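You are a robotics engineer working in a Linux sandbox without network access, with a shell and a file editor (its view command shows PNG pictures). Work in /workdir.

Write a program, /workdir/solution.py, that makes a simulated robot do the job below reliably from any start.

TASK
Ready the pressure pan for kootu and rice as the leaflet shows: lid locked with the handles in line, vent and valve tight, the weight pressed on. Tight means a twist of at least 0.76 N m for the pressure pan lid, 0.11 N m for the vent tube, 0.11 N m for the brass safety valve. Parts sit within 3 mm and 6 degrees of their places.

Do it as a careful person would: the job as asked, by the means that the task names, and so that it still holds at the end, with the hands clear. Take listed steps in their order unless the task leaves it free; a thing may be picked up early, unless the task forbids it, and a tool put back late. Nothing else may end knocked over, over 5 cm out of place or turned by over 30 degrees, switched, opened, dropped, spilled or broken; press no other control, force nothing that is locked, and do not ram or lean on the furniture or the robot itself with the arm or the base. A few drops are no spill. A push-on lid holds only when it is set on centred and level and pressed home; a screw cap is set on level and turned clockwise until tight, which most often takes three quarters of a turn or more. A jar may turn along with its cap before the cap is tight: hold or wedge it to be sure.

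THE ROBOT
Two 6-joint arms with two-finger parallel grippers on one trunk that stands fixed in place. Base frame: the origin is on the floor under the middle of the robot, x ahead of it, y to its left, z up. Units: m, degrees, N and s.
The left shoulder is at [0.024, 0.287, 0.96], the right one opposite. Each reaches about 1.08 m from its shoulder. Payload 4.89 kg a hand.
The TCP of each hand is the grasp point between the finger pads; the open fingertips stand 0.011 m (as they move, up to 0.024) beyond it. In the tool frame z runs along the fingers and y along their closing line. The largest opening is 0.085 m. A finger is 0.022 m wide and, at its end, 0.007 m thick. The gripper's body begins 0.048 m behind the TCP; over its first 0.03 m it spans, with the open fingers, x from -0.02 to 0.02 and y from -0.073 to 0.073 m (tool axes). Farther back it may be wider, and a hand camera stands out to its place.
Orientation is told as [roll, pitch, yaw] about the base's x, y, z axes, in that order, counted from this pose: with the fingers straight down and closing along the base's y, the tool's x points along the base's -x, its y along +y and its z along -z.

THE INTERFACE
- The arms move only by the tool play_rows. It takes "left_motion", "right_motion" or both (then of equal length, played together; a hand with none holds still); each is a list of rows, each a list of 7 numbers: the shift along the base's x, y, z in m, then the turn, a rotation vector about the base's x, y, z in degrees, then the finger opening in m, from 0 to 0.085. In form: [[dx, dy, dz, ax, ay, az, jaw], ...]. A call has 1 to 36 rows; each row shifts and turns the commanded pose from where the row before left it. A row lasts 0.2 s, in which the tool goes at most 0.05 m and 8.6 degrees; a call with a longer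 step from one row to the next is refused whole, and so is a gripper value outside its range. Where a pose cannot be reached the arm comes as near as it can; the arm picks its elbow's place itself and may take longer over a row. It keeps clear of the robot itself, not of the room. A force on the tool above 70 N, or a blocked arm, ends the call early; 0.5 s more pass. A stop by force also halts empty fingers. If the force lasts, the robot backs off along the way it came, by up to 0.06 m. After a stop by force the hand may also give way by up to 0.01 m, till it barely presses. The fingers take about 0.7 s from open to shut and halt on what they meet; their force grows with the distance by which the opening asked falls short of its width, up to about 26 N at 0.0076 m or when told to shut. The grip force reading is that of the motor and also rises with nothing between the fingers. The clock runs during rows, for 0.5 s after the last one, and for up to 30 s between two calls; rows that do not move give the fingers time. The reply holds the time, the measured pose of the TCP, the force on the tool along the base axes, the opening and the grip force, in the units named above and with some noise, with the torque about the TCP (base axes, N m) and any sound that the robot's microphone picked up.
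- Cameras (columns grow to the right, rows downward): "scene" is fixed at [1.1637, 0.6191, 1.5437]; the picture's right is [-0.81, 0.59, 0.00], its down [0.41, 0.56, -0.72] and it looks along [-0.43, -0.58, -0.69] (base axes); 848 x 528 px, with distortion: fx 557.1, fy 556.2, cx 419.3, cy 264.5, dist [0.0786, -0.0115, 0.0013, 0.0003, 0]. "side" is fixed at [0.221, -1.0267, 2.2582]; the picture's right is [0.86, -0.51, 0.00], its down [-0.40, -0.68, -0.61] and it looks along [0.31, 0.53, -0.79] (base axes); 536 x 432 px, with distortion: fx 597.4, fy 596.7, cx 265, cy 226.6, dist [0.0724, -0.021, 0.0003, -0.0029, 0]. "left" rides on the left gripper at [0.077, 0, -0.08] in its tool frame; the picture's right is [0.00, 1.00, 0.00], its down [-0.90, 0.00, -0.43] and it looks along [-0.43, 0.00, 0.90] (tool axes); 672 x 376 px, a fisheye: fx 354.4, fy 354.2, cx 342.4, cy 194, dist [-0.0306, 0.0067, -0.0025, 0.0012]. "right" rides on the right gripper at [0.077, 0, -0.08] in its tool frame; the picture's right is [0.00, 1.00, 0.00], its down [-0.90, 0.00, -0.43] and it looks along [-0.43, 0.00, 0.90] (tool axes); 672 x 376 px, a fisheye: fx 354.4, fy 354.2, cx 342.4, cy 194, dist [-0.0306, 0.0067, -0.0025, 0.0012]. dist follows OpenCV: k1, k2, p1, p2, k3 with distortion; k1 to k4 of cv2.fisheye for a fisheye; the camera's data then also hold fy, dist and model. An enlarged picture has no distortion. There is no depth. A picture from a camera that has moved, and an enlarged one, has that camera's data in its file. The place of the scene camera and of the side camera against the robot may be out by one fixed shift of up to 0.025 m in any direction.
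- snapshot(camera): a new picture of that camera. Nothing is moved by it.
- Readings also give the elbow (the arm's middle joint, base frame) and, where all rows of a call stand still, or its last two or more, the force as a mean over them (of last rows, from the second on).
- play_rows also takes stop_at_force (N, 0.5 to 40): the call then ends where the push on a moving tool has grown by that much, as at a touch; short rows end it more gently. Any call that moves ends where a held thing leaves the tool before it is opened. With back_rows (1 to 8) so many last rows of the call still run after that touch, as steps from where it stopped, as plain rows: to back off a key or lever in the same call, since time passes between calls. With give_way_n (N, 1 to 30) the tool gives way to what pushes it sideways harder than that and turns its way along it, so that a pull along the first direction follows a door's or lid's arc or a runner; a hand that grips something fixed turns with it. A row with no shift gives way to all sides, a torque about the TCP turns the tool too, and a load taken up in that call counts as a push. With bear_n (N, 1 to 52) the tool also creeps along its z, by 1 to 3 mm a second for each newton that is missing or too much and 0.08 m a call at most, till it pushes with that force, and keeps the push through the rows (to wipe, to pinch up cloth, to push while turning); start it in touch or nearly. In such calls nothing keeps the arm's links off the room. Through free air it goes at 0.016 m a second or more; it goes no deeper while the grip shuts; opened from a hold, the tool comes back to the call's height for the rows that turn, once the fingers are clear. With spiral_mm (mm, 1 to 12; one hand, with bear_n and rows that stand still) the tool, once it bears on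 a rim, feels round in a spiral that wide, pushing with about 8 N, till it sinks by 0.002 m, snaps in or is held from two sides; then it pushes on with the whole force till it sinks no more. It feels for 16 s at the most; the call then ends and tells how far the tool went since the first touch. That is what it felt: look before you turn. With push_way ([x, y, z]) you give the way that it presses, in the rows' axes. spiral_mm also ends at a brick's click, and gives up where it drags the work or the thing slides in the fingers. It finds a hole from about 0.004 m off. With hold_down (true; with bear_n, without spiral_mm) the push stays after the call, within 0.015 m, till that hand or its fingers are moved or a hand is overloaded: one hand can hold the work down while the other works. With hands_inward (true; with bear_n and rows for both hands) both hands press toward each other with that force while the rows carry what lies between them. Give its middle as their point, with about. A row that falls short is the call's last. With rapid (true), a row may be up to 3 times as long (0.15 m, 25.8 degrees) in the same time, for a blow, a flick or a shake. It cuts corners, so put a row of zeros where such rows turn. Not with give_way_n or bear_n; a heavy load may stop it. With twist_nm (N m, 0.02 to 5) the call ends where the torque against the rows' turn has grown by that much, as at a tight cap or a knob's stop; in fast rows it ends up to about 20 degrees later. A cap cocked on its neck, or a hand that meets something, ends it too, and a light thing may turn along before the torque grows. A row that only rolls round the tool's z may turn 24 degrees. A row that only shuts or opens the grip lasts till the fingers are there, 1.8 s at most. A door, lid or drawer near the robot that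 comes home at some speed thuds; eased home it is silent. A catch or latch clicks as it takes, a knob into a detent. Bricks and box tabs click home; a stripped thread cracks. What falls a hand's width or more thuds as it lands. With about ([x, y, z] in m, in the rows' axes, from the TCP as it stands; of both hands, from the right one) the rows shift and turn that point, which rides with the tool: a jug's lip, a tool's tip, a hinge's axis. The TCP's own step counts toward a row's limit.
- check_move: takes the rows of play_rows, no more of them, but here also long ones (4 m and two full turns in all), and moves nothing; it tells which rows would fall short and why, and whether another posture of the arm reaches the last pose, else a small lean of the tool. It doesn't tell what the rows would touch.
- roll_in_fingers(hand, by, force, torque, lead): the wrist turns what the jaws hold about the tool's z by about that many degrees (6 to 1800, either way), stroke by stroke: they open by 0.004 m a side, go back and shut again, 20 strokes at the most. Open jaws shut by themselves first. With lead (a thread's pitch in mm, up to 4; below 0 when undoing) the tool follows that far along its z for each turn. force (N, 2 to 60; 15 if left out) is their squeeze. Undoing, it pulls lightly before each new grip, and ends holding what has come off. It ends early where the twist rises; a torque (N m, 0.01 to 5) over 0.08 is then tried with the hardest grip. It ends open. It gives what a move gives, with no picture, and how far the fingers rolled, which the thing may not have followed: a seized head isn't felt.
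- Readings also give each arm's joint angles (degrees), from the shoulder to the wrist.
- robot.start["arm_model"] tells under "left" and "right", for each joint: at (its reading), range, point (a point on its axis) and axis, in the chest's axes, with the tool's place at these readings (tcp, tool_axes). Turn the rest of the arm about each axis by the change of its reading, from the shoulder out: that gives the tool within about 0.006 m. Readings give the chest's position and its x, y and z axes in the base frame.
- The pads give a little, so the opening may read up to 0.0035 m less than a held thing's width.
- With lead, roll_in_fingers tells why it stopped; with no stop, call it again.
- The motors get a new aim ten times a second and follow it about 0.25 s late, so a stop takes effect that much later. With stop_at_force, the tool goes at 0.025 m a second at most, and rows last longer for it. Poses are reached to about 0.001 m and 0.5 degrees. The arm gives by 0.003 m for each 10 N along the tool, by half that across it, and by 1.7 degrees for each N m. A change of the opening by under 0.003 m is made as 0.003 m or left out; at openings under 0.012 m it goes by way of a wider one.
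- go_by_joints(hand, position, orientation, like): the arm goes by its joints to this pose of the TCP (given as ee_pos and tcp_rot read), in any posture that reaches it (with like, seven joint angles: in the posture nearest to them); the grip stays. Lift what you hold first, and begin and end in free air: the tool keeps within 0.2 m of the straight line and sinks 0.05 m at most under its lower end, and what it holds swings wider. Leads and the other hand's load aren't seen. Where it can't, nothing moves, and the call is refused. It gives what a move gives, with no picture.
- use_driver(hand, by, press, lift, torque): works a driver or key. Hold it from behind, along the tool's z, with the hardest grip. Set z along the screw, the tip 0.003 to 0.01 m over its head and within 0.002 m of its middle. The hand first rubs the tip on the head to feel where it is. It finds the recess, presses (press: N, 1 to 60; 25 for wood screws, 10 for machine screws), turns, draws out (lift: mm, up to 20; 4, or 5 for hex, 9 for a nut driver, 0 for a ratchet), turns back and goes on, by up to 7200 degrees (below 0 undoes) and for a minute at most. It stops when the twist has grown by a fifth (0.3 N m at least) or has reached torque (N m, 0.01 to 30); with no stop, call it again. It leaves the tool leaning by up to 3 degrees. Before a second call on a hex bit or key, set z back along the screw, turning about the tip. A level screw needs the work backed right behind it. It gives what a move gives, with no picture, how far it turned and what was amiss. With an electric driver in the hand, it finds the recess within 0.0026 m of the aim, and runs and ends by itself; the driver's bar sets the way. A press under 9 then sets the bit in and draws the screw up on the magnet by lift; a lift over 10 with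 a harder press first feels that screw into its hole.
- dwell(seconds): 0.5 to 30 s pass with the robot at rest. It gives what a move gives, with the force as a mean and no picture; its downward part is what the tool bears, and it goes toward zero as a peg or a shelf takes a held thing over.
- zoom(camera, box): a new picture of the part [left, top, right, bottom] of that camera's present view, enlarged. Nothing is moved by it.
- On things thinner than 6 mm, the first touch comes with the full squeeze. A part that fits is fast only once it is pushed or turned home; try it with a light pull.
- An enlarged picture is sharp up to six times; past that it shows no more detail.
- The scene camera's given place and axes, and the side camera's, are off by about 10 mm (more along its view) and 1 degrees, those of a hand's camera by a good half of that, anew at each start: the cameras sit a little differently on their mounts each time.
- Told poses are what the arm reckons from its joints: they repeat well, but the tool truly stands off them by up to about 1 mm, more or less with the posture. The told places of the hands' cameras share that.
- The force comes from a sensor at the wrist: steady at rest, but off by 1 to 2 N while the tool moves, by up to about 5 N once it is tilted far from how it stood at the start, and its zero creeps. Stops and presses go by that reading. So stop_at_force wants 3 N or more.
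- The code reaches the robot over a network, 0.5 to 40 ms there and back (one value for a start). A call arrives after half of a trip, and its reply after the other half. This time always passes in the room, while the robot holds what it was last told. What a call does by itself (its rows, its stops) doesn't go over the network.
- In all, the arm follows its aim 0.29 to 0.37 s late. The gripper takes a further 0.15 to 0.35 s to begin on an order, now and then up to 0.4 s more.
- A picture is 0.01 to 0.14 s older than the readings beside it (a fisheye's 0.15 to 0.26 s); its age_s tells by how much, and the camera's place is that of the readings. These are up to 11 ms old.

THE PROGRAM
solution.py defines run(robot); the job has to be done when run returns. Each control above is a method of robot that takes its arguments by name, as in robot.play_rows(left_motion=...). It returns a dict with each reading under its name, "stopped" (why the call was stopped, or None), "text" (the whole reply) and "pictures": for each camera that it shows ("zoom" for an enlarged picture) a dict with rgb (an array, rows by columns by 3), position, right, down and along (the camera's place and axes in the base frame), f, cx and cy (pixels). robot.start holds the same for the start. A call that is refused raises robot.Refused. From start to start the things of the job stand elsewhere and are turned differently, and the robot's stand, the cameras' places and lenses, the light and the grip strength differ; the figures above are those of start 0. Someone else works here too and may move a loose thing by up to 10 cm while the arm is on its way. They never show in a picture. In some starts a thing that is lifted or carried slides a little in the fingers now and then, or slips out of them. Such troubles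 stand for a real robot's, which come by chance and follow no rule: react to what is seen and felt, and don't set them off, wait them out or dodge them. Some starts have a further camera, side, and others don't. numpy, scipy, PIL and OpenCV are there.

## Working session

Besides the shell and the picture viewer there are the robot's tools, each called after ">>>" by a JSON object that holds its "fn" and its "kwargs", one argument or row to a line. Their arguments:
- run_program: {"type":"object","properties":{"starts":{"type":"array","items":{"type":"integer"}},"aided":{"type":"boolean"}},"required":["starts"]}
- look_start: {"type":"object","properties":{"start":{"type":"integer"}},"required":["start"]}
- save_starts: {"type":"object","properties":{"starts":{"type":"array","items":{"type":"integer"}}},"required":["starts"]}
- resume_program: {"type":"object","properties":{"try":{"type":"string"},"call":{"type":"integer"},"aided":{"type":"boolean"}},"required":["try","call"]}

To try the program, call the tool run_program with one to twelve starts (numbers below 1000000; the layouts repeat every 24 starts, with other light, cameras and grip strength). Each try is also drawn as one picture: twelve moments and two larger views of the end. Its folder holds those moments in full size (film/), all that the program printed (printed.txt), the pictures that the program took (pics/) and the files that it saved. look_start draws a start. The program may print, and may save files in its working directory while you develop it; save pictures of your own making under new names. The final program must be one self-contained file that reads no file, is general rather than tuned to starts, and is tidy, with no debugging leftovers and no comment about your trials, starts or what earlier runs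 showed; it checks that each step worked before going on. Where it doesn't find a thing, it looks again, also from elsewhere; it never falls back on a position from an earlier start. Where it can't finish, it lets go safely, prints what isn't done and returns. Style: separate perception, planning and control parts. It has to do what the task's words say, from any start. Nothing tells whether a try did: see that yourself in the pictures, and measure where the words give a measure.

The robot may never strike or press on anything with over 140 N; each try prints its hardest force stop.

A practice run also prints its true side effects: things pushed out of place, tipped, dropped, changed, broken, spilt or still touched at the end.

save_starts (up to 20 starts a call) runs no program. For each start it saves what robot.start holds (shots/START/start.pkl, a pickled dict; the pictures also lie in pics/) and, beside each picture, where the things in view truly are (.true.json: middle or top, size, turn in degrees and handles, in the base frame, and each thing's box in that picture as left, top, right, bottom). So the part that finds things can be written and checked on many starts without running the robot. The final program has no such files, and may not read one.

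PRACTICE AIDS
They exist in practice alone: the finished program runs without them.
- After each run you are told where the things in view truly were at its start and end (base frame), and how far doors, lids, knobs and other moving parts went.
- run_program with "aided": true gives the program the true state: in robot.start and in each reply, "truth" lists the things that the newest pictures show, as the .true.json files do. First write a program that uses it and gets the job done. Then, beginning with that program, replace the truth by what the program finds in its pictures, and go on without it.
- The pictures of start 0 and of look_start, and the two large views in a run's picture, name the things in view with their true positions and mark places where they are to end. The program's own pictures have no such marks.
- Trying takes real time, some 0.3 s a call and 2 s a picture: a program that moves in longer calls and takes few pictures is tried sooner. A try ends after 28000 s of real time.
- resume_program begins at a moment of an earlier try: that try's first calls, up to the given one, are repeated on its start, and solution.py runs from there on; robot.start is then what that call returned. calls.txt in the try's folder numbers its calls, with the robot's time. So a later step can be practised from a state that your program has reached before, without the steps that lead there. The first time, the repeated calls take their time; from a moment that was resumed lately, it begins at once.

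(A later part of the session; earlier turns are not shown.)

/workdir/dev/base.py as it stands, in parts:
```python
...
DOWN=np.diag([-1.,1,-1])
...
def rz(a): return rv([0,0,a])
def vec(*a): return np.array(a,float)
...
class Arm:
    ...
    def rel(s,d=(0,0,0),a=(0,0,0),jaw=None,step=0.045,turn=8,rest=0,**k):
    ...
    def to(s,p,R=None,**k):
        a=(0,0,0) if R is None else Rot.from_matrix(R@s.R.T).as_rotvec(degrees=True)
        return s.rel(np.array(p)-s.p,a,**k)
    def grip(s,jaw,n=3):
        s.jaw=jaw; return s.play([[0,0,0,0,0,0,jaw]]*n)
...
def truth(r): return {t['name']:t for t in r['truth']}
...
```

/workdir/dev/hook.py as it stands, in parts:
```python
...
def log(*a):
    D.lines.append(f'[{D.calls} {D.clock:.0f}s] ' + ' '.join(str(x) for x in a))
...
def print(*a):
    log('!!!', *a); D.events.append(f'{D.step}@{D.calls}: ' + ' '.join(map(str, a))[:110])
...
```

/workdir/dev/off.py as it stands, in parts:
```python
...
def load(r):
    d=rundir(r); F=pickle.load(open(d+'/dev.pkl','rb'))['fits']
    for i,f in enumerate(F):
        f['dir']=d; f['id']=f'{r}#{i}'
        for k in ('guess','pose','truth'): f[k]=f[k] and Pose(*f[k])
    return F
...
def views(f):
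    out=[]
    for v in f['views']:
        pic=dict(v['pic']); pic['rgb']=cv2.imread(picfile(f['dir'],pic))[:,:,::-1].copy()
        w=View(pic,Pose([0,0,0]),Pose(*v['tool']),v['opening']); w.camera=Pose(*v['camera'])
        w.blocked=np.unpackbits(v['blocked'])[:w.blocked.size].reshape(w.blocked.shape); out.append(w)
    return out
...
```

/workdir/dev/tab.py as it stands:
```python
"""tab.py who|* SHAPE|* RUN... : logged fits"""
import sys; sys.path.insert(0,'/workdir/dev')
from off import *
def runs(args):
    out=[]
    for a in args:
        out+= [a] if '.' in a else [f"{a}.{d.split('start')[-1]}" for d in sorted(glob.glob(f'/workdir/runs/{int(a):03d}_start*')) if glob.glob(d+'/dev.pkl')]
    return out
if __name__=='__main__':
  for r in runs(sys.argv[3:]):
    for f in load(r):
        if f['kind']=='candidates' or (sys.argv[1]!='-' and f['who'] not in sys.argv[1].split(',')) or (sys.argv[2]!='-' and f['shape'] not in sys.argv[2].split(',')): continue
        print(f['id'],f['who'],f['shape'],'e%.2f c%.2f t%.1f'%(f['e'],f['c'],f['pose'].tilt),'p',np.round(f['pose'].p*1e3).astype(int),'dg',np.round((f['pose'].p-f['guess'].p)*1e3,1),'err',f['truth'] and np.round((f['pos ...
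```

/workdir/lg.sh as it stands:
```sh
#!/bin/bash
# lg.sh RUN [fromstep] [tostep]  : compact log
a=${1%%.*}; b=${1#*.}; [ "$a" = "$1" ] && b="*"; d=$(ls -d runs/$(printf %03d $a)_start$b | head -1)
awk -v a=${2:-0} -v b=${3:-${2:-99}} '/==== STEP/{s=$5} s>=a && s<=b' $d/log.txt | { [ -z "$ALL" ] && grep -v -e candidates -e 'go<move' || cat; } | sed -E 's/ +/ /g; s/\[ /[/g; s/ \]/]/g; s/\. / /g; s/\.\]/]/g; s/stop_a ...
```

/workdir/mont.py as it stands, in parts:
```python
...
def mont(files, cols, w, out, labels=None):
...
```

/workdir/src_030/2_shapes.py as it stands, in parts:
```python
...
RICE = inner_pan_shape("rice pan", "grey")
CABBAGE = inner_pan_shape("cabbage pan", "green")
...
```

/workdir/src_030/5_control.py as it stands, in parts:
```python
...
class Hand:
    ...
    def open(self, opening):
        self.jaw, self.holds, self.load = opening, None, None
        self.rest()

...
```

```bash
cd /workdir && ALL=1 ./lg.sh 32.285 3 | grep -e held_pose -e '!!!' -e 'RICE\[' -e 'shut<' | cut -c1-190 | head -48; for r in 280 282; do ALL=1 ./lg.sh 32.$r 3 | grep -e held_pose -e '!!!' -e 'RICE\[' -e 'shut<'| cut -c1-190 | head -5; done
```

```text
[67 163s] R shut<grasp [765.8 -499.5 799.6] [0.1 0 -0.1] w3.5 F [-0.7 -0.6 0.7] 
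[68 165s] R go<rise [765.4 -499.9 823.9] [-0.2 0 0.1] w5.3 F [-1.1 -0.8 -3.6] => RICE[764 -440 758] y-85 t9
[69 171s] R go<move [805.5 -37.3 925.7] [0.3 0.2 -1.5] w5.3 F [-0.7 -0.2 -3] => RICE[807 22 859] y-87 t10
[70 171s] #46 held_pose RICE 026_right [806.4 22.4 853.8] y-1.5 t6.9 e0.62 c0.93 dg [-0.3 -5.1 -16.7] err [-0.6 0.4 -5.2] 0.0 2.5s
[70 171s] !!! Trouble: the rice pan has slid in the fingers.
[71 176s] R go<rise [805.7 -37.7 955.5] [0.3 0.2 -1.5] w5.3 F [-0.7 -0.3 -3] => RICE[807 22 888] y-87 t10
[72 182s] R go<move [765.7 -502.5 833.2] [7.1 -0.3 -0.4] w6.0 F [-0.5 -0.3 -2.5] => RICE[765 -440 769] y-85 t7
[74 185s] R lower_to<set_down {sf: 5.0} [765.8 -503.6 818.1] [7.1 -0.2 0.1] w6.0 F [-0.3 0.4 -3.1] => RICE[765 -441 754] y-85 t7
[75 188s] R lower_to<set_down {sf: 4.0} [765.6 -502.4 802.8] [7.2 -0.2 0.1] w4.7 F [-1.5 -0.4 -2] => RICE[764 -437 745] y-85 t1
[76 189s] R open<put_back [765.7 -502.5 802.8] [7.2 -0.2 0.1] w22.0 F [-1.2 -0.3 0.1] => RICE[764 -437 744] y-85 t0
[87 214s] R shut<hold_pan [578.4 33.9 835.4] [-0.5 -69.9 -1.5] w31.5 F [-2.4 1.9 0.5] => PAN[806.6 25.7 740] y178 t0
[98 235s] R shut<grasp [764.4 -500.5 799.1] [0 0.1 -0.4] w3.2 F [-0.7 -0.3 1.2] => RICE[764 -437 744] y-84 t0
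[99 237s] R go<rise [764 -501.1 823.6] [0 -0.1 -0.2] w4.5 F [-1.1 -0.3 -3.4] => RICE[763 -441 760] y-83 t8
[100 243s] R go<move [788.3 -46.5 924.7] [0.1 0 0.2] w4.7 F [-1 -0.4 -3.2] => RICE[787 13 859] y-83 t9
[101 243s] #56 held_pose RICE 034_right [785.2 12.9 854.6] y0.5 t7.6 e0.69 c0.93 dg [-2.5 -5.1 -15.4] err [-1.8 -0.1 -4.4] 0.0 4.0s
[101 243s] !!! Trouble: the rice pan has slid in the fingers.
[102 248s] R go<rise [788.7 -46.7 954.5] [0.1 0 0.2] w4.7 F [-1.2 0.1 -4.1] => RICE[787 13 889] y-83 t9
[103 254s] R go<move [764.3 -504 832.4] [7.2 -2.2 -0.3] w5.3 F [-0.5 -0.2 -2.9] => RICE[764 -440 771] y-83 t5
[104 255s] R go<set_down [764.3 -504 832.5] [7.2 -2.2 -0.3] w5.3 F [-0.7 -0.2 -2.7] => RICE[764 -441 771] y-83 t5
[105 257s] R lower_to<set_down {sf: 5.0} [763.8 -503.7 814.8] [7.2 -2.2 -0.3] w5.3 F [-1.1 -0.7 -2] => RICE[764 -440 753] y-83 t6
[106 260s] R lower_to<set_down {sf: 4.0} [764.5 -504.3 801.3] [7.3 -2.4 -0.8] w4.5 F [-0.9 -0.4 -1.6] => RICE[765 -439 746] y-84 t2
[107 261s] R open<put_back [764.8 -504.3 800.3] [7.3 -2.4 -0.8] w22.0 F [-1 -0.3 -0.2] => RICE[765 -439 744] y-84 t0
[118 283s] R shut<grasp [764.9 -502 799.2] [-0.1 0.1 -0.1] w2.7 F [-0.3 -0.3 0.2] => RICE[764 -439 744] y-83 t0
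[119 285s] R go<rise [765 -501.9 824.3] [-0.2 0.2 0.1] w4.5 F [-1.3 -0.2 -3.1] => RICE[763 -443 758] y-82 t10
[120 291s] R go<move [788.5 -46.1 924.6] [0.3 0 0.3] w4.7 F [-0.8 -0.3 -3.1] => RICE[787 13 857] y-81 t11
[121 291s] #62 held_pose RICE 039_right [787.6 13.2 851.7] y0.5 t7.0 e0.61 c0.93 dg [-0.5 -5.5 -18.5] err [0.6 0.2 -5.3] -0.0 3.6s
[121 291s] !!! Trouble: the rice pan has slid in the fingers.
[122 295s] R go<rise [788.7 -46.2 954.7] [-0.1 0 0.4] w4.7 F [-1.3 -0.2 -3.5] => RICE[787 12 886] y-81 t12
[123 302s] R go<move [764.9 -505.8 835] [7.2 -1 -0.3] w5.3 F [-1 -0.6 -3.1] => RICE[764 -443 771] y-82 t7
[124 303s] R go<set_down [763.8 -504.9 834.8] [7.2 -1 -0.3] w5.3 F [-1.6 -0.2 -3] => RICE[763 -442 771] y-82 t7
[125 304s] R lower_to<set_down {sf: 5.0} [764.2 -505.3 818.9] [7.2 -1 -0.3] w5.3 F [-0.9 0 -3.1] => RICE[763 -442 755] y-82 t7
[126 308s] R lower_to<set_down {sf: 4.0} [763.5 -505.7 803.5] [7.3 -1 -0.3] w4.0 F [-1.4 -0.1 -2.3] => RICE[762 -441 746] y-82 t2
[127 309s] R open<put_back [763.5 -505.7 803.5] [7.3 -1 -0.3] w22.0 F [-1.4 -0.1 0.1] => RICE[762 -441 744] y-82 t0
[138 331s] R shut<grasp [762.5 -504.1 799.7] [0 0.1 -0.1] w2.5 F [-0.6 -0.1 0.7] => RICE[761 -441 744] y-80 t0
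[139 333s] R go<rise [762.1 -504.2 823.9] [-0.3 0.1 0] w4.0 F [-1 0 -3.4] => RICE[760 -446 755] y-79 t12
[140 339s] R go<move [789.1 -47.1 925.9] [0.2 0.2 0.4] w4.7 F [-1.1 -0.8 -3] => RICE[787 9 853] y-79 t15
[141 339s] #68 held_pose RICE 044_right [787.5 13.8 863.6] y0.5 t5.3 e0.25 c0.93 dg [-1 -3.7 -7.1] err [0.5 4.8 10.6] -0.0 2.9s
[141 339s] !!! Trouble: the rice pan is not seen well in the fingers.
[142 344s] R go<rise [789.1 -47.4 955.3] [0.2 0.2 0.4] w4.7 F [-1.2 -0.5 -3.3] => RICE[787 9 883] y-79 t15
[143 349s] R go<move [762.3 -504.5 824.7] [0.1 0.2 0] w4.0 F [-0.9 -0.7 -2.8] => RICE[760 -446 756] y-79 t12
[144 350s] R go<set_down [762.4 -504.6 824.8] [-0.1 -0.1 0] w4.0 F [-1.2 -0.5 -2.5] => RICE[760 -447 756] y-79 t12
[145 352s] R lower_to<set_down {sf: 5.0} [762.5 -505.1 808.4] [-0.1 -0.1 0] w2.7 F [-0.6 -0.9 -1.7] => RICE[761 -443 748] y-80 t4
[146 355s] R lower_to<set_down {sf: 4.0} [762.8 -504.3 800.5] [0.2 -0.1 0] w2.0 F [-1.1 -0.5 -1.2] {stopped: touch} => RICE[761 -441 744] y-80 t0
[158 378s] R shut<grasp [760.6 -504.1 799.5] [0 0.3 -0.1] w1.5 F [-0.6 -0.3 0.6] => RICE[760 -441 744] y-79 t0
[159 380s] R go<rise [761.1 -504 823.5] [-0.3 0.4 0] w3.5 F [-1.2 -0.6 -2.9] => RICE[760 -446 755] y-79 t11
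[160 386s] R go<move [788.5 -46.9 925.3] [0.5 0.2 0.3] w4.7 F [-0.8 -0.5 -2.8] => RICE[788 9 852] y-78 t17
[161 386s] #74 held_pose RICE 049_right [788.7 15.2 863.9] y0.3 t4.3 e0.30 c0.93 dg [0.1 -2.9 -6.6] err [0.7 6.2 11.9] 0.0 2.4s
[161 386s] !!! Trouble: the rice pan is not seen well in the fingers.
[63 150s] R shut<grasp [765.8 -482.1 800.5] [-0.2 0.2 0] w4.0 F [-0.1 0.1 0.5] 
[64 152s] R go<rise [765 -482.5 825] [-0.3 0.2 0.1] w4.4 F [-0.1 0.1 -3.9] => RICE[765 -420 766] y-89 t3
[65 158s] R go<move [798.9 -49.4 925.8] [0 0.1 0] w6.0 F [0.1 -0.1 -3.1] => RICE[799 7 850] y-88 t16
[66 158s] #41 held_pose RICE 024_right [799.4 16 870.9] y-0.0 t1.6 e0.24 c0.82 dg [0.9 0.9 0.7] err [0.4 9 20.9] -0.0 2.7s
[66 158s] !!! Trouble: the rice pan is not seen well in the fingers.
[57 133s] R shut<grasp [646 -495.8 799.5] [-0.1 -0.4 -0.1] w3.9 F [0.1 0 0.7] => RICE[647 -432 744] y-89 t0
[58 135s] R go<rise [646.5 -495.5 824.5] [-0.2 -0.2 0] w3.9 F [0.2 -0.3 -3.2] => RICE[647 -432 766] y-89 t2
[59 141s] R go<move [778.6 -75.6 924.9] [0 -0.2 -3.4] w5.5 F [0.2 0.2 -2.8] => RICE[782 -16 855] y-91 t12
[60 141s] #35 held_pose RICE 021_right [780.5 -11.9 866.7] y-3.3 t1.6 e0.26 c0.93 dg [-1.9 -0.7 -3] err [-1.5 4.1 11.7] 0.0 3.0s
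[60 141s] !!! Trouble: the rice pan is not seen well in the fingers.
```

```bash
cd /workdir && ./lg.sh 32.277 8 9 | cut -c1-190 | sed -n 6,26p; echo; TQ=1 ./lg.sh 32.284 9 | cut -c1-190 | awk 'NR<6 || NR%6==0 || /locate|!!!|open/'; echo;  ./lg.sh 32.287 5 | grep -v 'PAN [0-9]' | cut -c1-190 | tail -12
```

```text
[169 375s] #103 locate LID 055_left [891.7 396.5 744.1] y-89.2 t0.1 e0.61 c0.95 dg [-1.4 -0.6 1.1] err [-0.2 -0.9 0.1] -0.2 0.2s
[170 378s] L lower_to<grasp {sf: 4.0} [892.9 422.3 800.3] [-0.3 0.2 2.2] w75.2 F [0.3 0.1 0.2] 
[171 379s] L shut<grasp [892.6 422.1 801.5] [-0.3 0.1 2.2] w58.4 F [0.3 0 1.7] => LID[891.9 396.5 744] y-89 t0
[172 381s] L go<rise [892.4 422.3 825.2] [0.1 0.1 2.2] w58.4 F [0.2 0.3 -4.4] => LID[891.9 396.5 766] y-89 t0
[174 386s] #104 held_pose LID 056_left [801.1 24.2 868.6] y-151.4 t0.2 e0.53 c0.68 dg [-0.5 0.9 0.7] err [-0.3 -0.1 0.6] 1.6 1.2s
[175 389s] L go<set_down [824.2 35.2 925.7] [-0.4 -0.1 -61.8] w58.4 F [-0 0.3 -4.4] => CABBAGE[802 24 791] y-92 t0 LID[800.5 24.3 867] y-153 t0
[176 390s] L lower_to<set_down {sf: 5.0} [823.5 34.9 912.5] [-0.4 -0.1 -61.8] w58.4 F [0.2 0.2 -4.2] => LID[799.5 24.3 854] y-153 t0
[177 392s] L lower_to<set_down {sf: 4.0} [824.1 34.6 903.4] [-0.5 -0.1 -61.8] w58.4 F [-1.1 0.1 -3.1] {stopped: touch} => CABBAGE[802 25 791] y-91 t0 LID[800.5 24.3 845] y-153 t0
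[178 395s] L swivel<put_lid {bear_n: 10} [825.6 30.6 903] [-0.6 -0.3 -71.3] w58.4 F [-2.4 0.7 5.4] => CABBAGE[802 25 791] y-92 t0 LID[800.7 22.9 845] y-163 t0
[179 397s] L open<leave [825.6 30.6 903] [-0.6 -0.3 -71.4] w72.0 F [-0.5 0.6 -0.6] => CABBAGE[802 25 791] y-91 t0
[180 398s] L go<rise [825.7 30.5 928.5] [-0.6 -0.3 -71.9] w72.0 F [0.1 0.1 -0.5] 
[181 400s] L go<rise [824.8 30.8 932.9] [-0.2 0 -71.4] w72.0 F [-0.1 0.2 -0.4] 
[183 403s] #105 locate LID 057_zoom [801.2 23.4 844.7] y-171.6 t0.2 e0.52 c0.83 dg [0.7 0.1 -0.5] err [0.6 0.5 -0.3] -8.6 2.1s
[183 403s] ==== STEP 9 the lid locked
[185 407s] #106 locate LID 058_zoom [801.7 23.8 843.8] y-172.1 t0.1 e0.58 c0.81 dg [0.4 0.4 -1.2] err [1 0.9 -1.2] -9.1 2.4s
[187 413s] L lower_to<turn_lid {sf: 4.0} [708.6 11.3 897.3] [0 -0.1 8] w61.9 F [0 0.3 0.8] {stopped: touch} 
[187 413s] !!! Trouble: the fingers met something on the way to the lids handle.
[188 415s] L go<rise [708.6 11.2 937.4] [0.1 -0.1 8] w61.9 F [-0.3 0.4 -0.2] 
[190 418s] #107 locate LID 059_zoom [801.8 23.9 844] y-162.4 t0.1 e0.73 c0.73 dg [0.2 0.1 -1] err [1.2 1 -1] 0.6 2.2s
[192 425s] L lower_to<turn_lid {sf: 4.0} [712.2 -4.7 882.8] [-0.1 0.1 17.7] w61.9 F [-0.2 0.3 -0.1] 
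[193 426s] L turn_lid<lock_lid [712.2 -4.6 882.8] [-0.1 0.1 17.7] w61.9 F [-0.1 0.3 -0] 

[179 398s] ==== STEP 9 the lid locked
[181 402s] #101 locate LID 055_zoom [809.9 44.4 844] y-160.9 t0.0 e0.70 c0.91 dg [1.2 -0.7 -1] err [0.6 -1.5 -1] 1.1 1.5s
[183 408s] L lower_to<turn_lid {sf: 4.0} [721.6 13.5 882.6] [0 0.1 19] w62.0 F [0.5 -0.3 0.3] T [0.05, 0.07, 0.0] 
[184 409s] L turn_lid<lock_lid [721.6 13.5 882.8] [0 0.1 19] w62.0 F [0.3 -0.3 0.3] T [0.04, 0.06, -0.01] => RICE[812 44 752] y-99 t0
[185 411s] L shut<turn_lid [721.5 13.8 882.8] [0.3 0.1 19.1] w50.0 F [0.4 -0.2 0.5] T [0.17, 0.13, 0.01] => LID[809.6 46.1 845] y-160 t0
[186 412s] L swivel<turn_lid [720.4 16.2 882.7] [0.3 0.3 17.4] w50.0 F [-0 -0.5 1] T [0.31, 0.07, -0.04] => LID[809.3 44.9 845] y-162 t0
[192 421s] L swivel<turn_lid [716.6 33.3 882.3] [0.3 0.3 6.8] w50.0 F [-0.7 -0.8 -0.1] T [0.08, -0.02, 0.14] => LID[809.9 46 845] y-172 t0
[198 430s] L swivel<turn_lid [716.2 47.1 881.8] [0 0.4 -1.7] w50.0 F [-1.6 -2.7 -0.2] T [0.35, 0.1, 0.1] => LID[809.5 45.9 845] y179 t0
[204 439s] L swivel<turn_lid [716.3 52.8 881.7] [-0.1 0.4 -5.2] w50.0 F [-1.4 -2.8 -0.3] T [0.06, -0.03, 0.05] => LID[810.3 46.5 845] y176 t0
[210 448s] L swivel<turn_lid [718 63.3 881.6] [-0.1 0.4 -11.9] w50.0 F [-2.7 -3.2 -0.1] T [0.09, 0.16, 0.15] => LID[810.3 45.7 845] y169 t0
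[216 457s] L swivel<turn_lid [720.5 74.3 881.3] [-0.3 -0.1 -18.9] w50.0 F [-3 -9 -0.1] T [-0.13, 0.15, 0.64] => PAN[809.5 45.5 740] y177 t0 CABBAGE[812 44 791] y-101 t0
[218 461s] L open<turn_lid [720.5 74.2 881.3] [-0.3 -0.2 -18.8] w64.8 F [-0.4 -1 -0.5] T [0.07, 0.04, -0.03] => PAN[809.6 46.7 740] y178 t0 RICE[813 45 752] y-99 t0 LID[809.7 46.1 845] y163 
[222 468s] #102 locate LID 056_zoom [809.8 45.8 844.2] y163.3 t0.7 e0.73 c0.91 dg [0.7 2.4 0.2] err [0.1 -0.3 -0.8] 0.3 1.4s
[224 476s] L lower_to<turn_lid {sf: 4.0} [719.6 72.9 882.5] [-0.1 -0.1 -16.6] w62.4 F [0.3 -0.2 -0.4] T [0.04, 0.05, -0.02] => RICE[812 45 752] y-99 t0
[230 490s] L swivel<turn_lid [734.9 -11.4 883] [0.1 -0.1 38] w50.0 F [0.9 0.8 -0.1] T [0.22, 0.25, 0.09] => LID[809.5 45.8 845] y-143 t0
[236 499s] L swivel<turn_lid [725.7 3.2 883] [0.1 0 27.3] w50.0 F [0.2 0.1 -0.1] T [0.36, 0.26, 0.07] => TRIVET[811 45 745] y176 t0 CABBAGE[811 43 791] y-101 t0 LID[809.5 46.3 845] y-153 t0
[242 509s] L swivel<turn_lid [719 19.1 882.3] [0.2 0.1 16.7] w50.0 F [0.2 -3.1 -0.2] T [0.34, 0.23, 0.04] => LID[808.7 46.9 845] y-163 t0
[248 518s] L swivel<turn_lid [715.5 35.9 882.1] [0.2 0.1 6] w50.0 F [-1.3 -4 -0.4] T [-0.13, 0.16, 0.33] => LID[809.1 45.7 845] y-174 t0
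[254 527s] L swivel<turn_lid [714.8 45.9 881.5] [0.1 0.2 -0.1] w50.0 F [-1.4 -5 -0.1] T [0.03, 0.09, 0.28] => LID[809.5 46 845] y-180 t0
[260 536s] L swivel<turn_lid [714.7 49.8 881.6] [-0.2 0.1 -2.6] w50.0 F [-0.5 -11.4 -0.6] T [0.2, 0.01, 0.75] => PAN[808.5 46.5 740] y177 t0 RICE[812 45 752] y-100 t0 LID[808.5 46.7 845] y17
[261 539s] L open<turn_lid [714.4 49.5 880.4] [-0.2 0.1 -4] w64.4 F [0.5 -0.6 -0.4] T [0.07, 0.13, -0.03] => PAN[808.6 47.7 740] y178 t0 RICE[812 45 752] y-99 t0 LID[809.5 47.9 845] y179 t0
[265 546s] #103 locate LID 057_zoom [809.2 46.5 843.9] y179.2 t0.4 e0.72 c0.91 dg [0.7 1.4 0.2] err [0.7 -0.4 -1.1] 0.2 1.9s
[265 546s] !!! The lid is locked with 1.49 N m, 2.0 degrees off the line.

[151 331s] R go<back_out_of_pan [813.5 49 900.1] [-0.2 -0.1 -1.5] w29.7 F [-0.7 -0.2 -0.3] 
[155 339s] #80 locate COVER 046_zoom [813.2 49.7 832.9] y-1.5 t0.0 e0.98 c0.92 dg [0.9 0.7 2.9] err [1.2 0.7 -0.1] 0.0 0.3s
[155 339s] LEAN COVER [813.4 49.5 833.7] [0.1 -0.3 0]
[157 347s] R lower_to<grasp {sf: 4.0} [813.6 49.3 868.9] [0.2 0 -1.4] w29.9 F [-0.4 0.2 0.7] 
[158 348s] R shut<grasp [813.6 49.3 869.1] [0.2 0 -1.4] w18.0 F [-0.6 0.1 0.7] => COVER[812 50 833] y-90 t0
[159 350s] R go<lift_in_pan [812.9 48.4 872.7] [0.2 0 -1.4] w18.0 F [-0.7 0.2 -0.9] => COVER[812 49 836] y-90 t0
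[160 352s] R lower_to<shift_in_pan {sf: 3} [812.5 49 867] [0.2 0 -1.4] w18.0 F [-0.6 -0.1 0.3] {stopped: touch} => COVER[811 49 831] y-90 t0
[161 353s] R open<leave [812.5 49.1 867] [0.2 0 -1.4] w29.7 F [-0.8 -0.2 0.3] 
[162 355s] R go<back_out_of_pan [812.2 49 890.1] [0.2 0 -1.4] w29.7 F [-0.8 0 -0.3] 
[163 356s] R go<back_out_of_pan [812.3 49.1 900] [-0.3 0.2 -1.4] w29.7 F [-0.8 -0.2 -0.2] 
[167 364s] #85 locate COVER 048_zoom [811.6 49.2 830.5] y-1.5 t0.0 e0.98 c0.92 dg [-1 0.4 0.5] err [0.6 0.2 -0.5] -0.0 0.3s
[167 364s] LEAN COVER [812.1 49.1 831.9] [0.1 -0.3 0]
```

```bash
cd /workdir && cat > tmp/sag.py <<'EOF'
import glob,re,sys
for d in sorted(sum((glob.glob(f'runs/{int(a):03d}_*/log.txt') for a in sys.argv[1:]),[])):
    L=[re.sub(r' +',' ',l) for l in open(d)]; t={}; out=[]; w0=w=None; big=False
    for l in L:
        for m in re.finditer(r'(RICE|CABBAGE)\[[^]]*\] y\S+ t(\d+)',l): t[m[1]]=int(m[2])
        m=re.search(r' w(\d+\.\d)',l)
        if m: w=m[1]
        if 'shut<grasp' in l: w0=w; t0=None
        elif 'go<rise' in l and w0 and t0 is None: t0=dict(t)
        m=re.search(r'#(\d+) held_pose (RICE|CABBAGE).* t(\S+) e(\S+)',l)
        if m: out.append(f"{m[2][0]}#{m[1]} w{w0}>{w} t{t0.get(m[2])}>{t.get(m[2])} fit{m[3]} e{m[4]}"); big|=t.get(m[2],0)>3
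    print(d[6:8]+'.'+d.split('start')[1][:-8],*(out if big else [o.split()[2] for o in out]),sep=' | ',end='\n' if big else ' ;; ')
EOF
python3 tmp/sag.py 24 25 26 29 32; echo; ./lg.sh 29.137 | grep -e 'shut<' | cut -c1-100
```

```text
24.48 | t1>2 | t1>1 ;; 24.50 | t1>1 | t1>0 ;; 24.51 | t2>1 | t1>1 ;; 24.52 | t1>1 | t1>1 ;; 24.53 | t3>3 | t2>2 ;; 24.60 | R#50 w4.1>4.8 t5>4 fit3.8 e0.77 | C#63 w4.1>4.1 t2>1 fit2.5 e0.65
24.65 | t2>3 | t2>1 ;; 24.66 | t2>1 | t1>1 ;; 24.67 | t1>1 | t1>0 ;; 24.68 | t1>1 | t1>1 ;; 24.69 | t1>1 ;; 24.70 | t1>1 | t1>1 ;; 25.102 ;; 25.103 | t1>1 | t1>1 ;; 25.104 | t2>1 | t1>1 ;; 25.105 | t2>2 | t2>1 ;; 25.106 | t1>1 | t1>1 ;; 25.107 | t2>1 | t2>2 ;; 25.109 | t2>2 | t1>1 ;; 25.110 | t1>1 | t1>1 ;; 25.111 | t2>2 | t1>1 ;; 25.112 | R#41 w4.1>5.5 t9>11 fit8.0 e0.65 | R#55 w4.1>4.3 t4>5 fit4.4 e0.74 | C#68 w4.1>4.1 t2>1 fit1.4 e0.75
25.69 | t2>1 | t1>1 ;; 25.70 | t1>1 | t1>1 ;; 26.102 | t2>1 | t1>1 ;; 26.120 | t1>1 | t1>1 ;; 26.121 | t2>1 | t1>1 ;; 26.122 | t1>1 | t1>1 ;; 26.123 | t2>2 | t2>1 ;; 26.124 | t1>1 | t1>1 ;; 26.125 | t2>2 | t1>2 ;; 26.132 | t2>1 | t1>1 ;; 26.137 | R#35 w3.7>4.1 t2>2 fit2.7 e0.73 | C#44 w3.7>4.4 t2>11 fit7.5 e0.61
26.138 | R#35 w4.0>4.0 t1>2 fit1.3 e0.81 | C#48 w4.0>4.0 t1>4 fit1.8 e0.76
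26.139 | t1>2 | t1>1 ;; 26.143 | t2>2 | t2>2 ;; 29.137 | t2>2 ;; 32.276 | t6>1 | t1>1 ;; 32.277 | t1>1 | t1>0 ;; 32.278 | t2>1 | t2>1 ;; 32.279 | t1>1 | t1>1 ;; 32.280 | R#41 w4.0>6.0 t3>16 fit1.6 e0.24 | R#47 w3.6>4.0 t2>2 fit1.9 e0.71 | C#56 w4.0>4.0 t2>3 fit4.6 e0.69
32.281 | t1>1 | t2>1 ;; 32.282 | R#35 w3.9>5.5 t2>12 fit1.6 e0.26 | R#41 w3.9>3.9 t2>2 fit2.7 e0.80 | C#50 w3.9>3.9 t2>2 fit1.4 e0.71
32.283 | t2>2 | t1>1 ;; 32.284 | t2>2 | t2>2 ;; 32.285 | R#46 w3.5>5.3 t9>10 fit6.9 e0.62 | R#56 w3.2>4.7 t8>9 fit7.6 e0.69 | R#62 w2.7>4.7 t10>11 fit7.0 e0.61 | R#68 w2.5>4.7 t12>15 fit5.3 e0.25 | R#74 w1.5>4.7 t11>17 fit4.3 e0.30 | R#80 w1.5>4.5 t12>15 fit2.9 e0.29
32.286 | t2>2 | t2>1 ;; 32.287 | t1>1 | t1>1 ;; 
[102 224s] R shut<grasp [814.2 -15.8 852] [-2.4 3.8 -1] w3.3 F [-0.2 -0.5 0.2] => TRIVET[812 47 745]
[146 321s] R shut<grasp [889.5 -263.4 798.6] [-0.1 0 0.1] w3.7 F [0.5 0.2 0.3] => CABBAGE[889 -200 7
[165 363s] R shut<grasp [887.6 -378.1 779.5] [0.1 -0.2 0.2] w18.1 F [0.2 0.7 -0.1] => COVER[887 -378
```

```bash
cd /workdir && cat > tmp/v.py <<'EOF'
import sys; sys.path.insert(0,'/workdir/dev')
from tab import *
F=load('32.285'); ims=[];L=[]
for i in (45,46,79,80):
    v=views(F[i])[-1]; im=v.picture['rgb'][130:376,220:466,::-1]; ims.append((255*(im/255.)**.6).astype(np.uint8)); L.append(f"{i} w{v.opening*1e3:.1f}")
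for i in (43,77):
    v=views(F[i])[-1]; ims.append(v.picture['rgb'][:,:,::-1].copy()); L.append(str(i))
mont(ims,3,440,'tmp/a.png',L)
EOF
python3 tmp/v.py; sed -n 63,68p runs/032_start285/calls.txt; cat dev/base.py | head -50
```

```text
63 156.3 s zoom
64 159.0 s play_rows
65 159.0 s snapshot
66 161.3 s play_rows
67 163.2 s play_rows
68 164.9 s play_rows
import numpy as np, cv2, pickle, time
from scipy.spatial.transform import Rotation as Rot
from scipy.optimize import least_squares
np.set_printoptions(precision=4,suppress=True,linewidth=200)
DOWN=np.diag([-1.,1,-1])
def rv(v): return Rot.from_rotvec(v,degrees=True).as_matrix()
def rx(a): return rv([a,0,0])
def ry(a): return rv([0,a,0])
def rz(a): return rv([0,0,a])
def vec(*a): return np.array(a,float)
CAM_P=vec(0.0777,0.0016,-0.0796)
CAM_R=np.array([[0,1,0],[-0.9026,0,-0.4304],[-0.4304,0,0.9026]]).T
class Arm:
    def __init__(s,robot,name):
        s.robot=robot; s.name=name; s.take(robot.start); s.jaw=min(0.085,s.width)
    def take(s,r):
        n=s.name; s.r=r
        s.p=np.array(r[n+'_ee_pos']); s.R=Rot.from_euler('xyz',r[n+'_tcp_rot'],degrees=True).as_matrix()@DOWN
        s.width=r[n+'_grip_width']; s.F=np.array(r.get(n+'_mean force',r[n+'_force'])); s.T=np.array(r[n+'_wrist_torque']); s.q=r[n+'_joint angles']
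        return r
    def say(s,tag=''):
        n=s.name; r=s.r
        ex={k[:60]:str(v)[:(40 if 'as was asked' in str(v) else 250)] for k,v in r.items() if not k.startswith(('stopped in','left_','right_','chest','text','clock','truth','pictures','arm_model','left joints','right joints')) and v is not None}
        print(f"[{r['clock']}] {n[0]} {tag} p{s.p} r{r[n+'_tcp_rot']} w{s.width} g{r[n+'_finger_force']} F{s.F} T{s.T} {ex if ex else ''}")
    def play(s,rows,**k):
        return s.take(s.robot.play_rows(**{s.name+'_motion':[[float(x) for x in r] for r in rows]},**k))
    def rel(s,d=(0,0,0),a=(0,0,0),jaw=None,step=0.045,turn=8,rest=0,**k):
        if jaw is not None: s.jaw=jaw
        d=np.array(d,float); a=np.array(a,float)
        n=int(max(1,np.ceil(np.linalg.norm(d)/step),np.ceil(np.linalg.norm(a)/turn)))
        rows=[[*(d/n),*(a/n),s.jaw]]*n+[[0,0,0,0,0,0,s.jaw]]*rest
        for i in range(0,len(rows),36):
            r=s.play(rows[i:i+36],**k)
            if r['stopped']: break
        return r
    def to(s,p,R=None,**k):
        a=(0,0,0) if R is None else Rot.from_matrix(R@s.R.T).as_rotvec(degrees=True)
        return s.rel(np.array(p)-s.p,a,**k)
    def grip(s,jaw,n=3):
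        s.jaw=jaw; return s.play([[0,0,0,0,0,0,jaw]]*n)
    def dwell(s,t=0.5): return s.take(s.robot.dwell(seconds=t))
    def look_pose(s,target,dist,elev,az,up=8):
        # camera looks at target; elev 90 = straight down; az = yaw
        R=rz(az)@ry(elev-64.5-up)@DOWN
        d=rz(az)@vec(np.cos(np.radians(elev)),0,-np.sin(np.radians(elev)))
        return np.array(target)-d*dist-R@CAM_P,R
def truth(r): return {t['name']:t for t in r['truth']}
def proj(c,P):
    d=np.atleast_2d(P)-c['position']; z=d@c['along']; x=d@c['right']/z; y=d@c['down']/z
    k=c.get('dist'); r2=x*x+y*y
```

View /workdir/tmp/a.png

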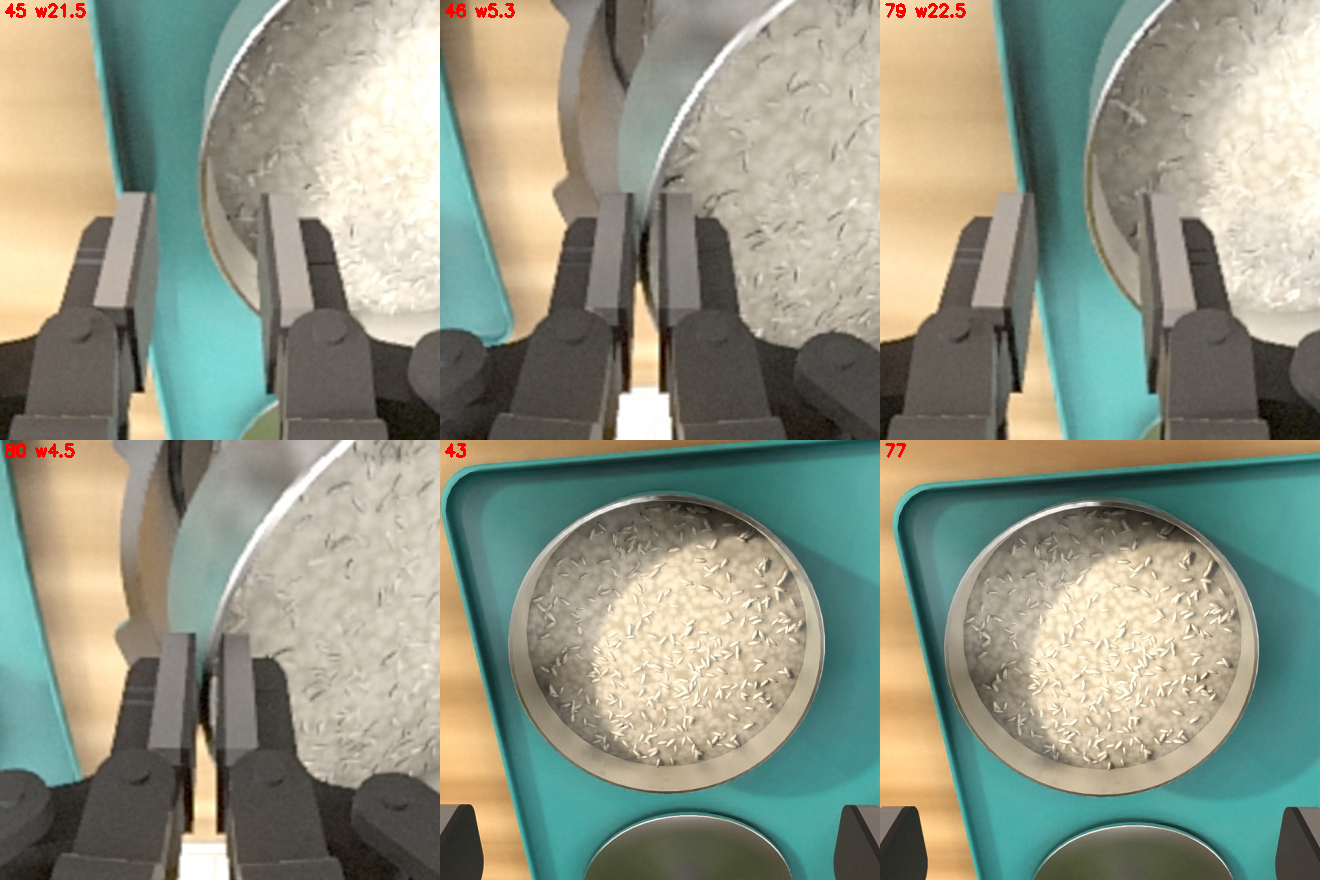

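```bash
cd /workdir && cat > dev/x_depth.py <<'EOF'

def run(robot):
    a=Arm(robot,'right'); out=[]
    def T(): 
        t=truth(robot.snapshot(camera='right'))['rice pan']; return t
    t=T(); c=np.array(t['centre'])
    a.to([c[0],c[1]-.0645,a.p[2]],DOWN,rest=2)
    a.rel([0,0,.7985-a.p[2]],step=.005,stop_at_force=4)
    a.grip(.0125)
    a.rel([0,0,-.012],step=.001,stop_at_force=3); print('probe z',a.p[2],a.F,a.r['stopped'] and 'touch')
    zmin=a.p[2]+.0007; a.rel([0,0,.03],jaw=.022,step=.01,rest=2)
    for phase in (0,4,11):
      for z in (.7995,.7975,.7955,.793):
        if z<zmin-.002: continue
        t=T(); c=np.array(t['centre']); y=(t['yaw']-phase+11.25)%22.5-11.25
        p=c+rz(y)@vec(0,-.0645,0)
        a.to([*p[:2],.83],rz(y)@DOWN,rest=2); a.rel([0,0,max(z,zmin)-a.p[2]],step=.005,stop_at_force=4); z0=a.p[2]
        a.grip(0); w0=a.width; f0=a.F[2]; a.rel([0,0,.045],step=.012,rest=5); t=T()
        print(phase,'z%.4f F%.1f w%.1f>%.1f g%.1f'%(z0,f0,w0*1e3,a.width*1e3,a.r['right_finger_force']),'tilt',t.get('tilt'),'yaw',t['yaw'])
        a.rel([0,0,z0-a.p[2]],step=.005,stop_at_force=6); a.grip(.022); a.rel([0,0,.03],step=.015,rest=1)
EOF
cat dev/base.py dev/x_depth.py > solution.py
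```

```text
(no output)
```

>>> {"fn": "resume_program", "kwargs": {
  "try": "032_start285",
  "call": 65,
  "aided": true
}}

```text
start 285: the program ran to its end; ended at 329 s after 114 calls; force stops 0; side effects: none; picture: runs/033_start285/film.png
truly, at the start (base frame, m): pressure pan middle [0.862, 0.0, 0.796], turned -180.0 degrees; lifting trivet middle [0.762, -0.238, 0.794], turned -86.0 degrees; rice pan middle [0.765, -0.436, 0.766], turned -86.0 degrees; cabbage pan middle [0.936, -0.244, 0.766], turned -86.0 degrees; flat pan cover middle [0.938, -0.424, 0.755], turned -86.0 degrees; red washer middle [0.726, 0.462, 0.754], turned -86.0 degrees; black washer middle [0.736, 0.322, 0.754], turned -86.0 degrees; pressure pan lid middle [0.896, 0.334, 0.769], turned -86.0 degrees; vent tube middle [0.731, 0.392, 0.765], turned -86.0 degrees; brass safety valve middle [0.741, 0.252, 0.752], turned -86.0 degrees; small whistle weight middle [0.746, 0.182, 0.767], turned -86.0 degrees; teal tray middle [0.846, -0.33, 0.746], turned -86.0 degrees
truly, at the end (base frame, m): pressure pan middle [0.74, 0.027, 0.796], turned 179.0 degrees; lifting trivet middle [0.808, 0.025, 0.795], turned -2.0 degrees; rice pan middle [0.76, -0.453, 0.766], turned -82.0 degrees; cabbage pan middle [0.935, -0.244, 0.766], turned -86.0 degrees; flat pan cover middle [0.938, -0.424, 0.755], turned -86.0 degrees; red washer middle [0.726, 0.462, 0.754], turned -86.0 degrees; black washer middle [0.736, 0.322, 0.754], turned -86.0 degrees; pressure pan lid middle [0.896, 0.334, 0.769], turned -86.0 degrees; vent tube middle [0.731, 0.392, 0.765], turned -86.0 degrees; brass safety valve middle [0.741, 0.252, 0.752], turned -86.0 degrees; small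 whistle weight middle [0.746, 0.182, 0.767], turned -86.0 degrees; teal tray middle [0.846, -0.331, 0.746], turned -86.0 degrees
probe z 0.7922 [-0.7 -0.6  1.6] touch
0 z0.8000 F0.6 w4.0>4.7 g17.5 tilt 7 yaw -85.0
0 z0.7978 F0.9 w4.0>4.0 g17.1 tilt 2 yaw -84.0
0 z0.7954 F0.7 w4.0>4.0 g16.9 tilt 2 yaw -84.0
0 z0.7921 F0.6 w4.0>4.0 g17.4 tilt 1 yaw -84.0
4 z0.7998 F0.8 w3.5>5.3 g18.8 tilt 11 yaw -83.0
4 z0.7981 F0.8 w3.5>4.0 g17.4 tilt 4 yaw -83.0
4 z0.7956 F0.5 w3.5>3.5 g16.6 tilt 2 yaw -82.0
4 z0.7932 F0.3 w3.5>3.5 g16.7 tilt 1 yaw -82.0
11 z0.7988 F0.7 w1.5>4.0 g17.4 tilt 14 yaw -81.0
11 z0.7979 F0.8 w1.5>3.5 g16.4 tilt 11 yaw -82.0
11 z0.7956 F0.3 w1.5>2.5 g15.2 tilt 4 yaw -82.0
11 z0.7931 F1.0 w1.5>2.0 g14.0 tilt 1 yaw -82.0
```

```bash
cd /workdir && sed -e "s/rice pan/cabbage pan/; s/for phase in (0,4,11)/for phase in (4,11)/; s/    t=T(); c=np.array(t\['centre'\])$/    a.rel([0.08,0.1,.12],rest=2); t=T(); c=np.array(t['centre']); a.to([c[0],c[1]-.0645,.85],DOWN)/" dev/x_depth.py > tmp/x.py; cat dev/base.py tmp/x.py > solution.py; sed -n 5,9p tmp/x.py
```

```text
        t=truth(robot.snapshot(camera='right'))['cabbage pan']; return t
    a.rel([0.08,0.1,.12],rest=2); t=T(); c=np.array(t['centre']); a.to([c[0],c[1]-.0645,.85],DOWN)
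    a.to([c[0],c[1]-.0645,a.p[2]],DOWN,rest=2)
    a.rel([0,0,.7985-a.p[2]],step=.005,stop_at_force=4)
    a.grip(.0125)
```

>>> {"fn": "resume_program", "kwargs": {
  "try": "032_start285",
  "call": 65,
  "aided": true
}}

```text
start 285: the program ran to its end; ended at 254 s after 62 calls; force stops 0; side effects: none; picture: runs/034_start285/film.png
truly, at the start (base frame, m): pressure pan middle [0.862, 0.0, 0.796], turned -180.0 degrees; lifting trivet middle [0.762, -0.238, 0.794], turned -86.0 degrees; rice pan middle [0.765, -0.436, 0.766], turned -86.0 degrees; cabbage pan middle [0.936, -0.244, 0.766], turned -86.0 degrees; flat pan cover middle [0.938, -0.424, 0.755], turned -86.0 degrees; red washer middle [0.726, 0.462, 0.754], turned -86.0 degrees; black washer middle [0.736, 0.322, 0.754], turned -86.0 degrees; pressure pan lid middle [0.896, 0.334, 0.769], turned -86.0 degrees; vent tube middle [0.731, 0.392, 0.765], turned -86.0 degrees; brass safety valve middle [0.741, 0.252, 0.752], turned -86.0 degrees; small whistle weight middle [0.746, 0.182, 0.767], turned -86.0 degrees; teal tray middle [0.846, -0.33, 0.746], turned -86.0 degrees
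truly, at the end (base frame, m): pressure pan middle [0.74, 0.027, 0.796], turned 179.0 degrees; lifting trivet middle [0.808, 0.025, 0.795], turned -2.0 degrees; rice pan middle [0.765, -0.436, 0.766], turned -86.0 degrees; cabbage pan middle [0.933, -0.255, 0.766], turned -84.0 degrees; flat pan cover middle [0.938, -0.424, 0.755], turned -86.0 degrees; red washer middle [0.726, 0.462, 0.754], turned -86.0 degrees; black washer middle [0.736, 0.322, 0.754], turned -86.0 degrees; pressure pan lid middle [0.896, 0.334, 0.769], turned -86.0 degrees; vent tube middle [0.731, 0.392, 0.765], turned -86.0 degrees; brass safety valve middle [0.741, 0.252, 0.752], turned -86.0 degrees; small whistle weight middle [0.746, 0.182, 0.767], turned -86.0 degrees; teal tray middle [0.846, -0.33, 0.746], turned -86.0 degrees; leaflet middle [1.145, -0.004, 0.873], turned -89.0 degrees
probe z 0.7962 [-0.4 -0.9  1.3] touch
4 z0.7994 F0.7 w3.5>4.0 g17.0 tilt 2 yaw -85.0
4 z0.7970 F0.9 w3.5>3.5 g16.4 tilt 2 yaw -85.0
4 z0.7967 F0.6 w3.5>3.5 g16.8 tilt 2 yaw -83.0
11 z0.7998 F0.4 w1.5>3.2 g15.9 tilt 10 yaw -84.0
11 z0.7973 F0.4 w1.5>2.0 g14.3 tilt 2 yaw -84.0
11 z0.7972 F1.0 w1.5>2.0 g13.8 tilt 2 yaw -84.0
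```

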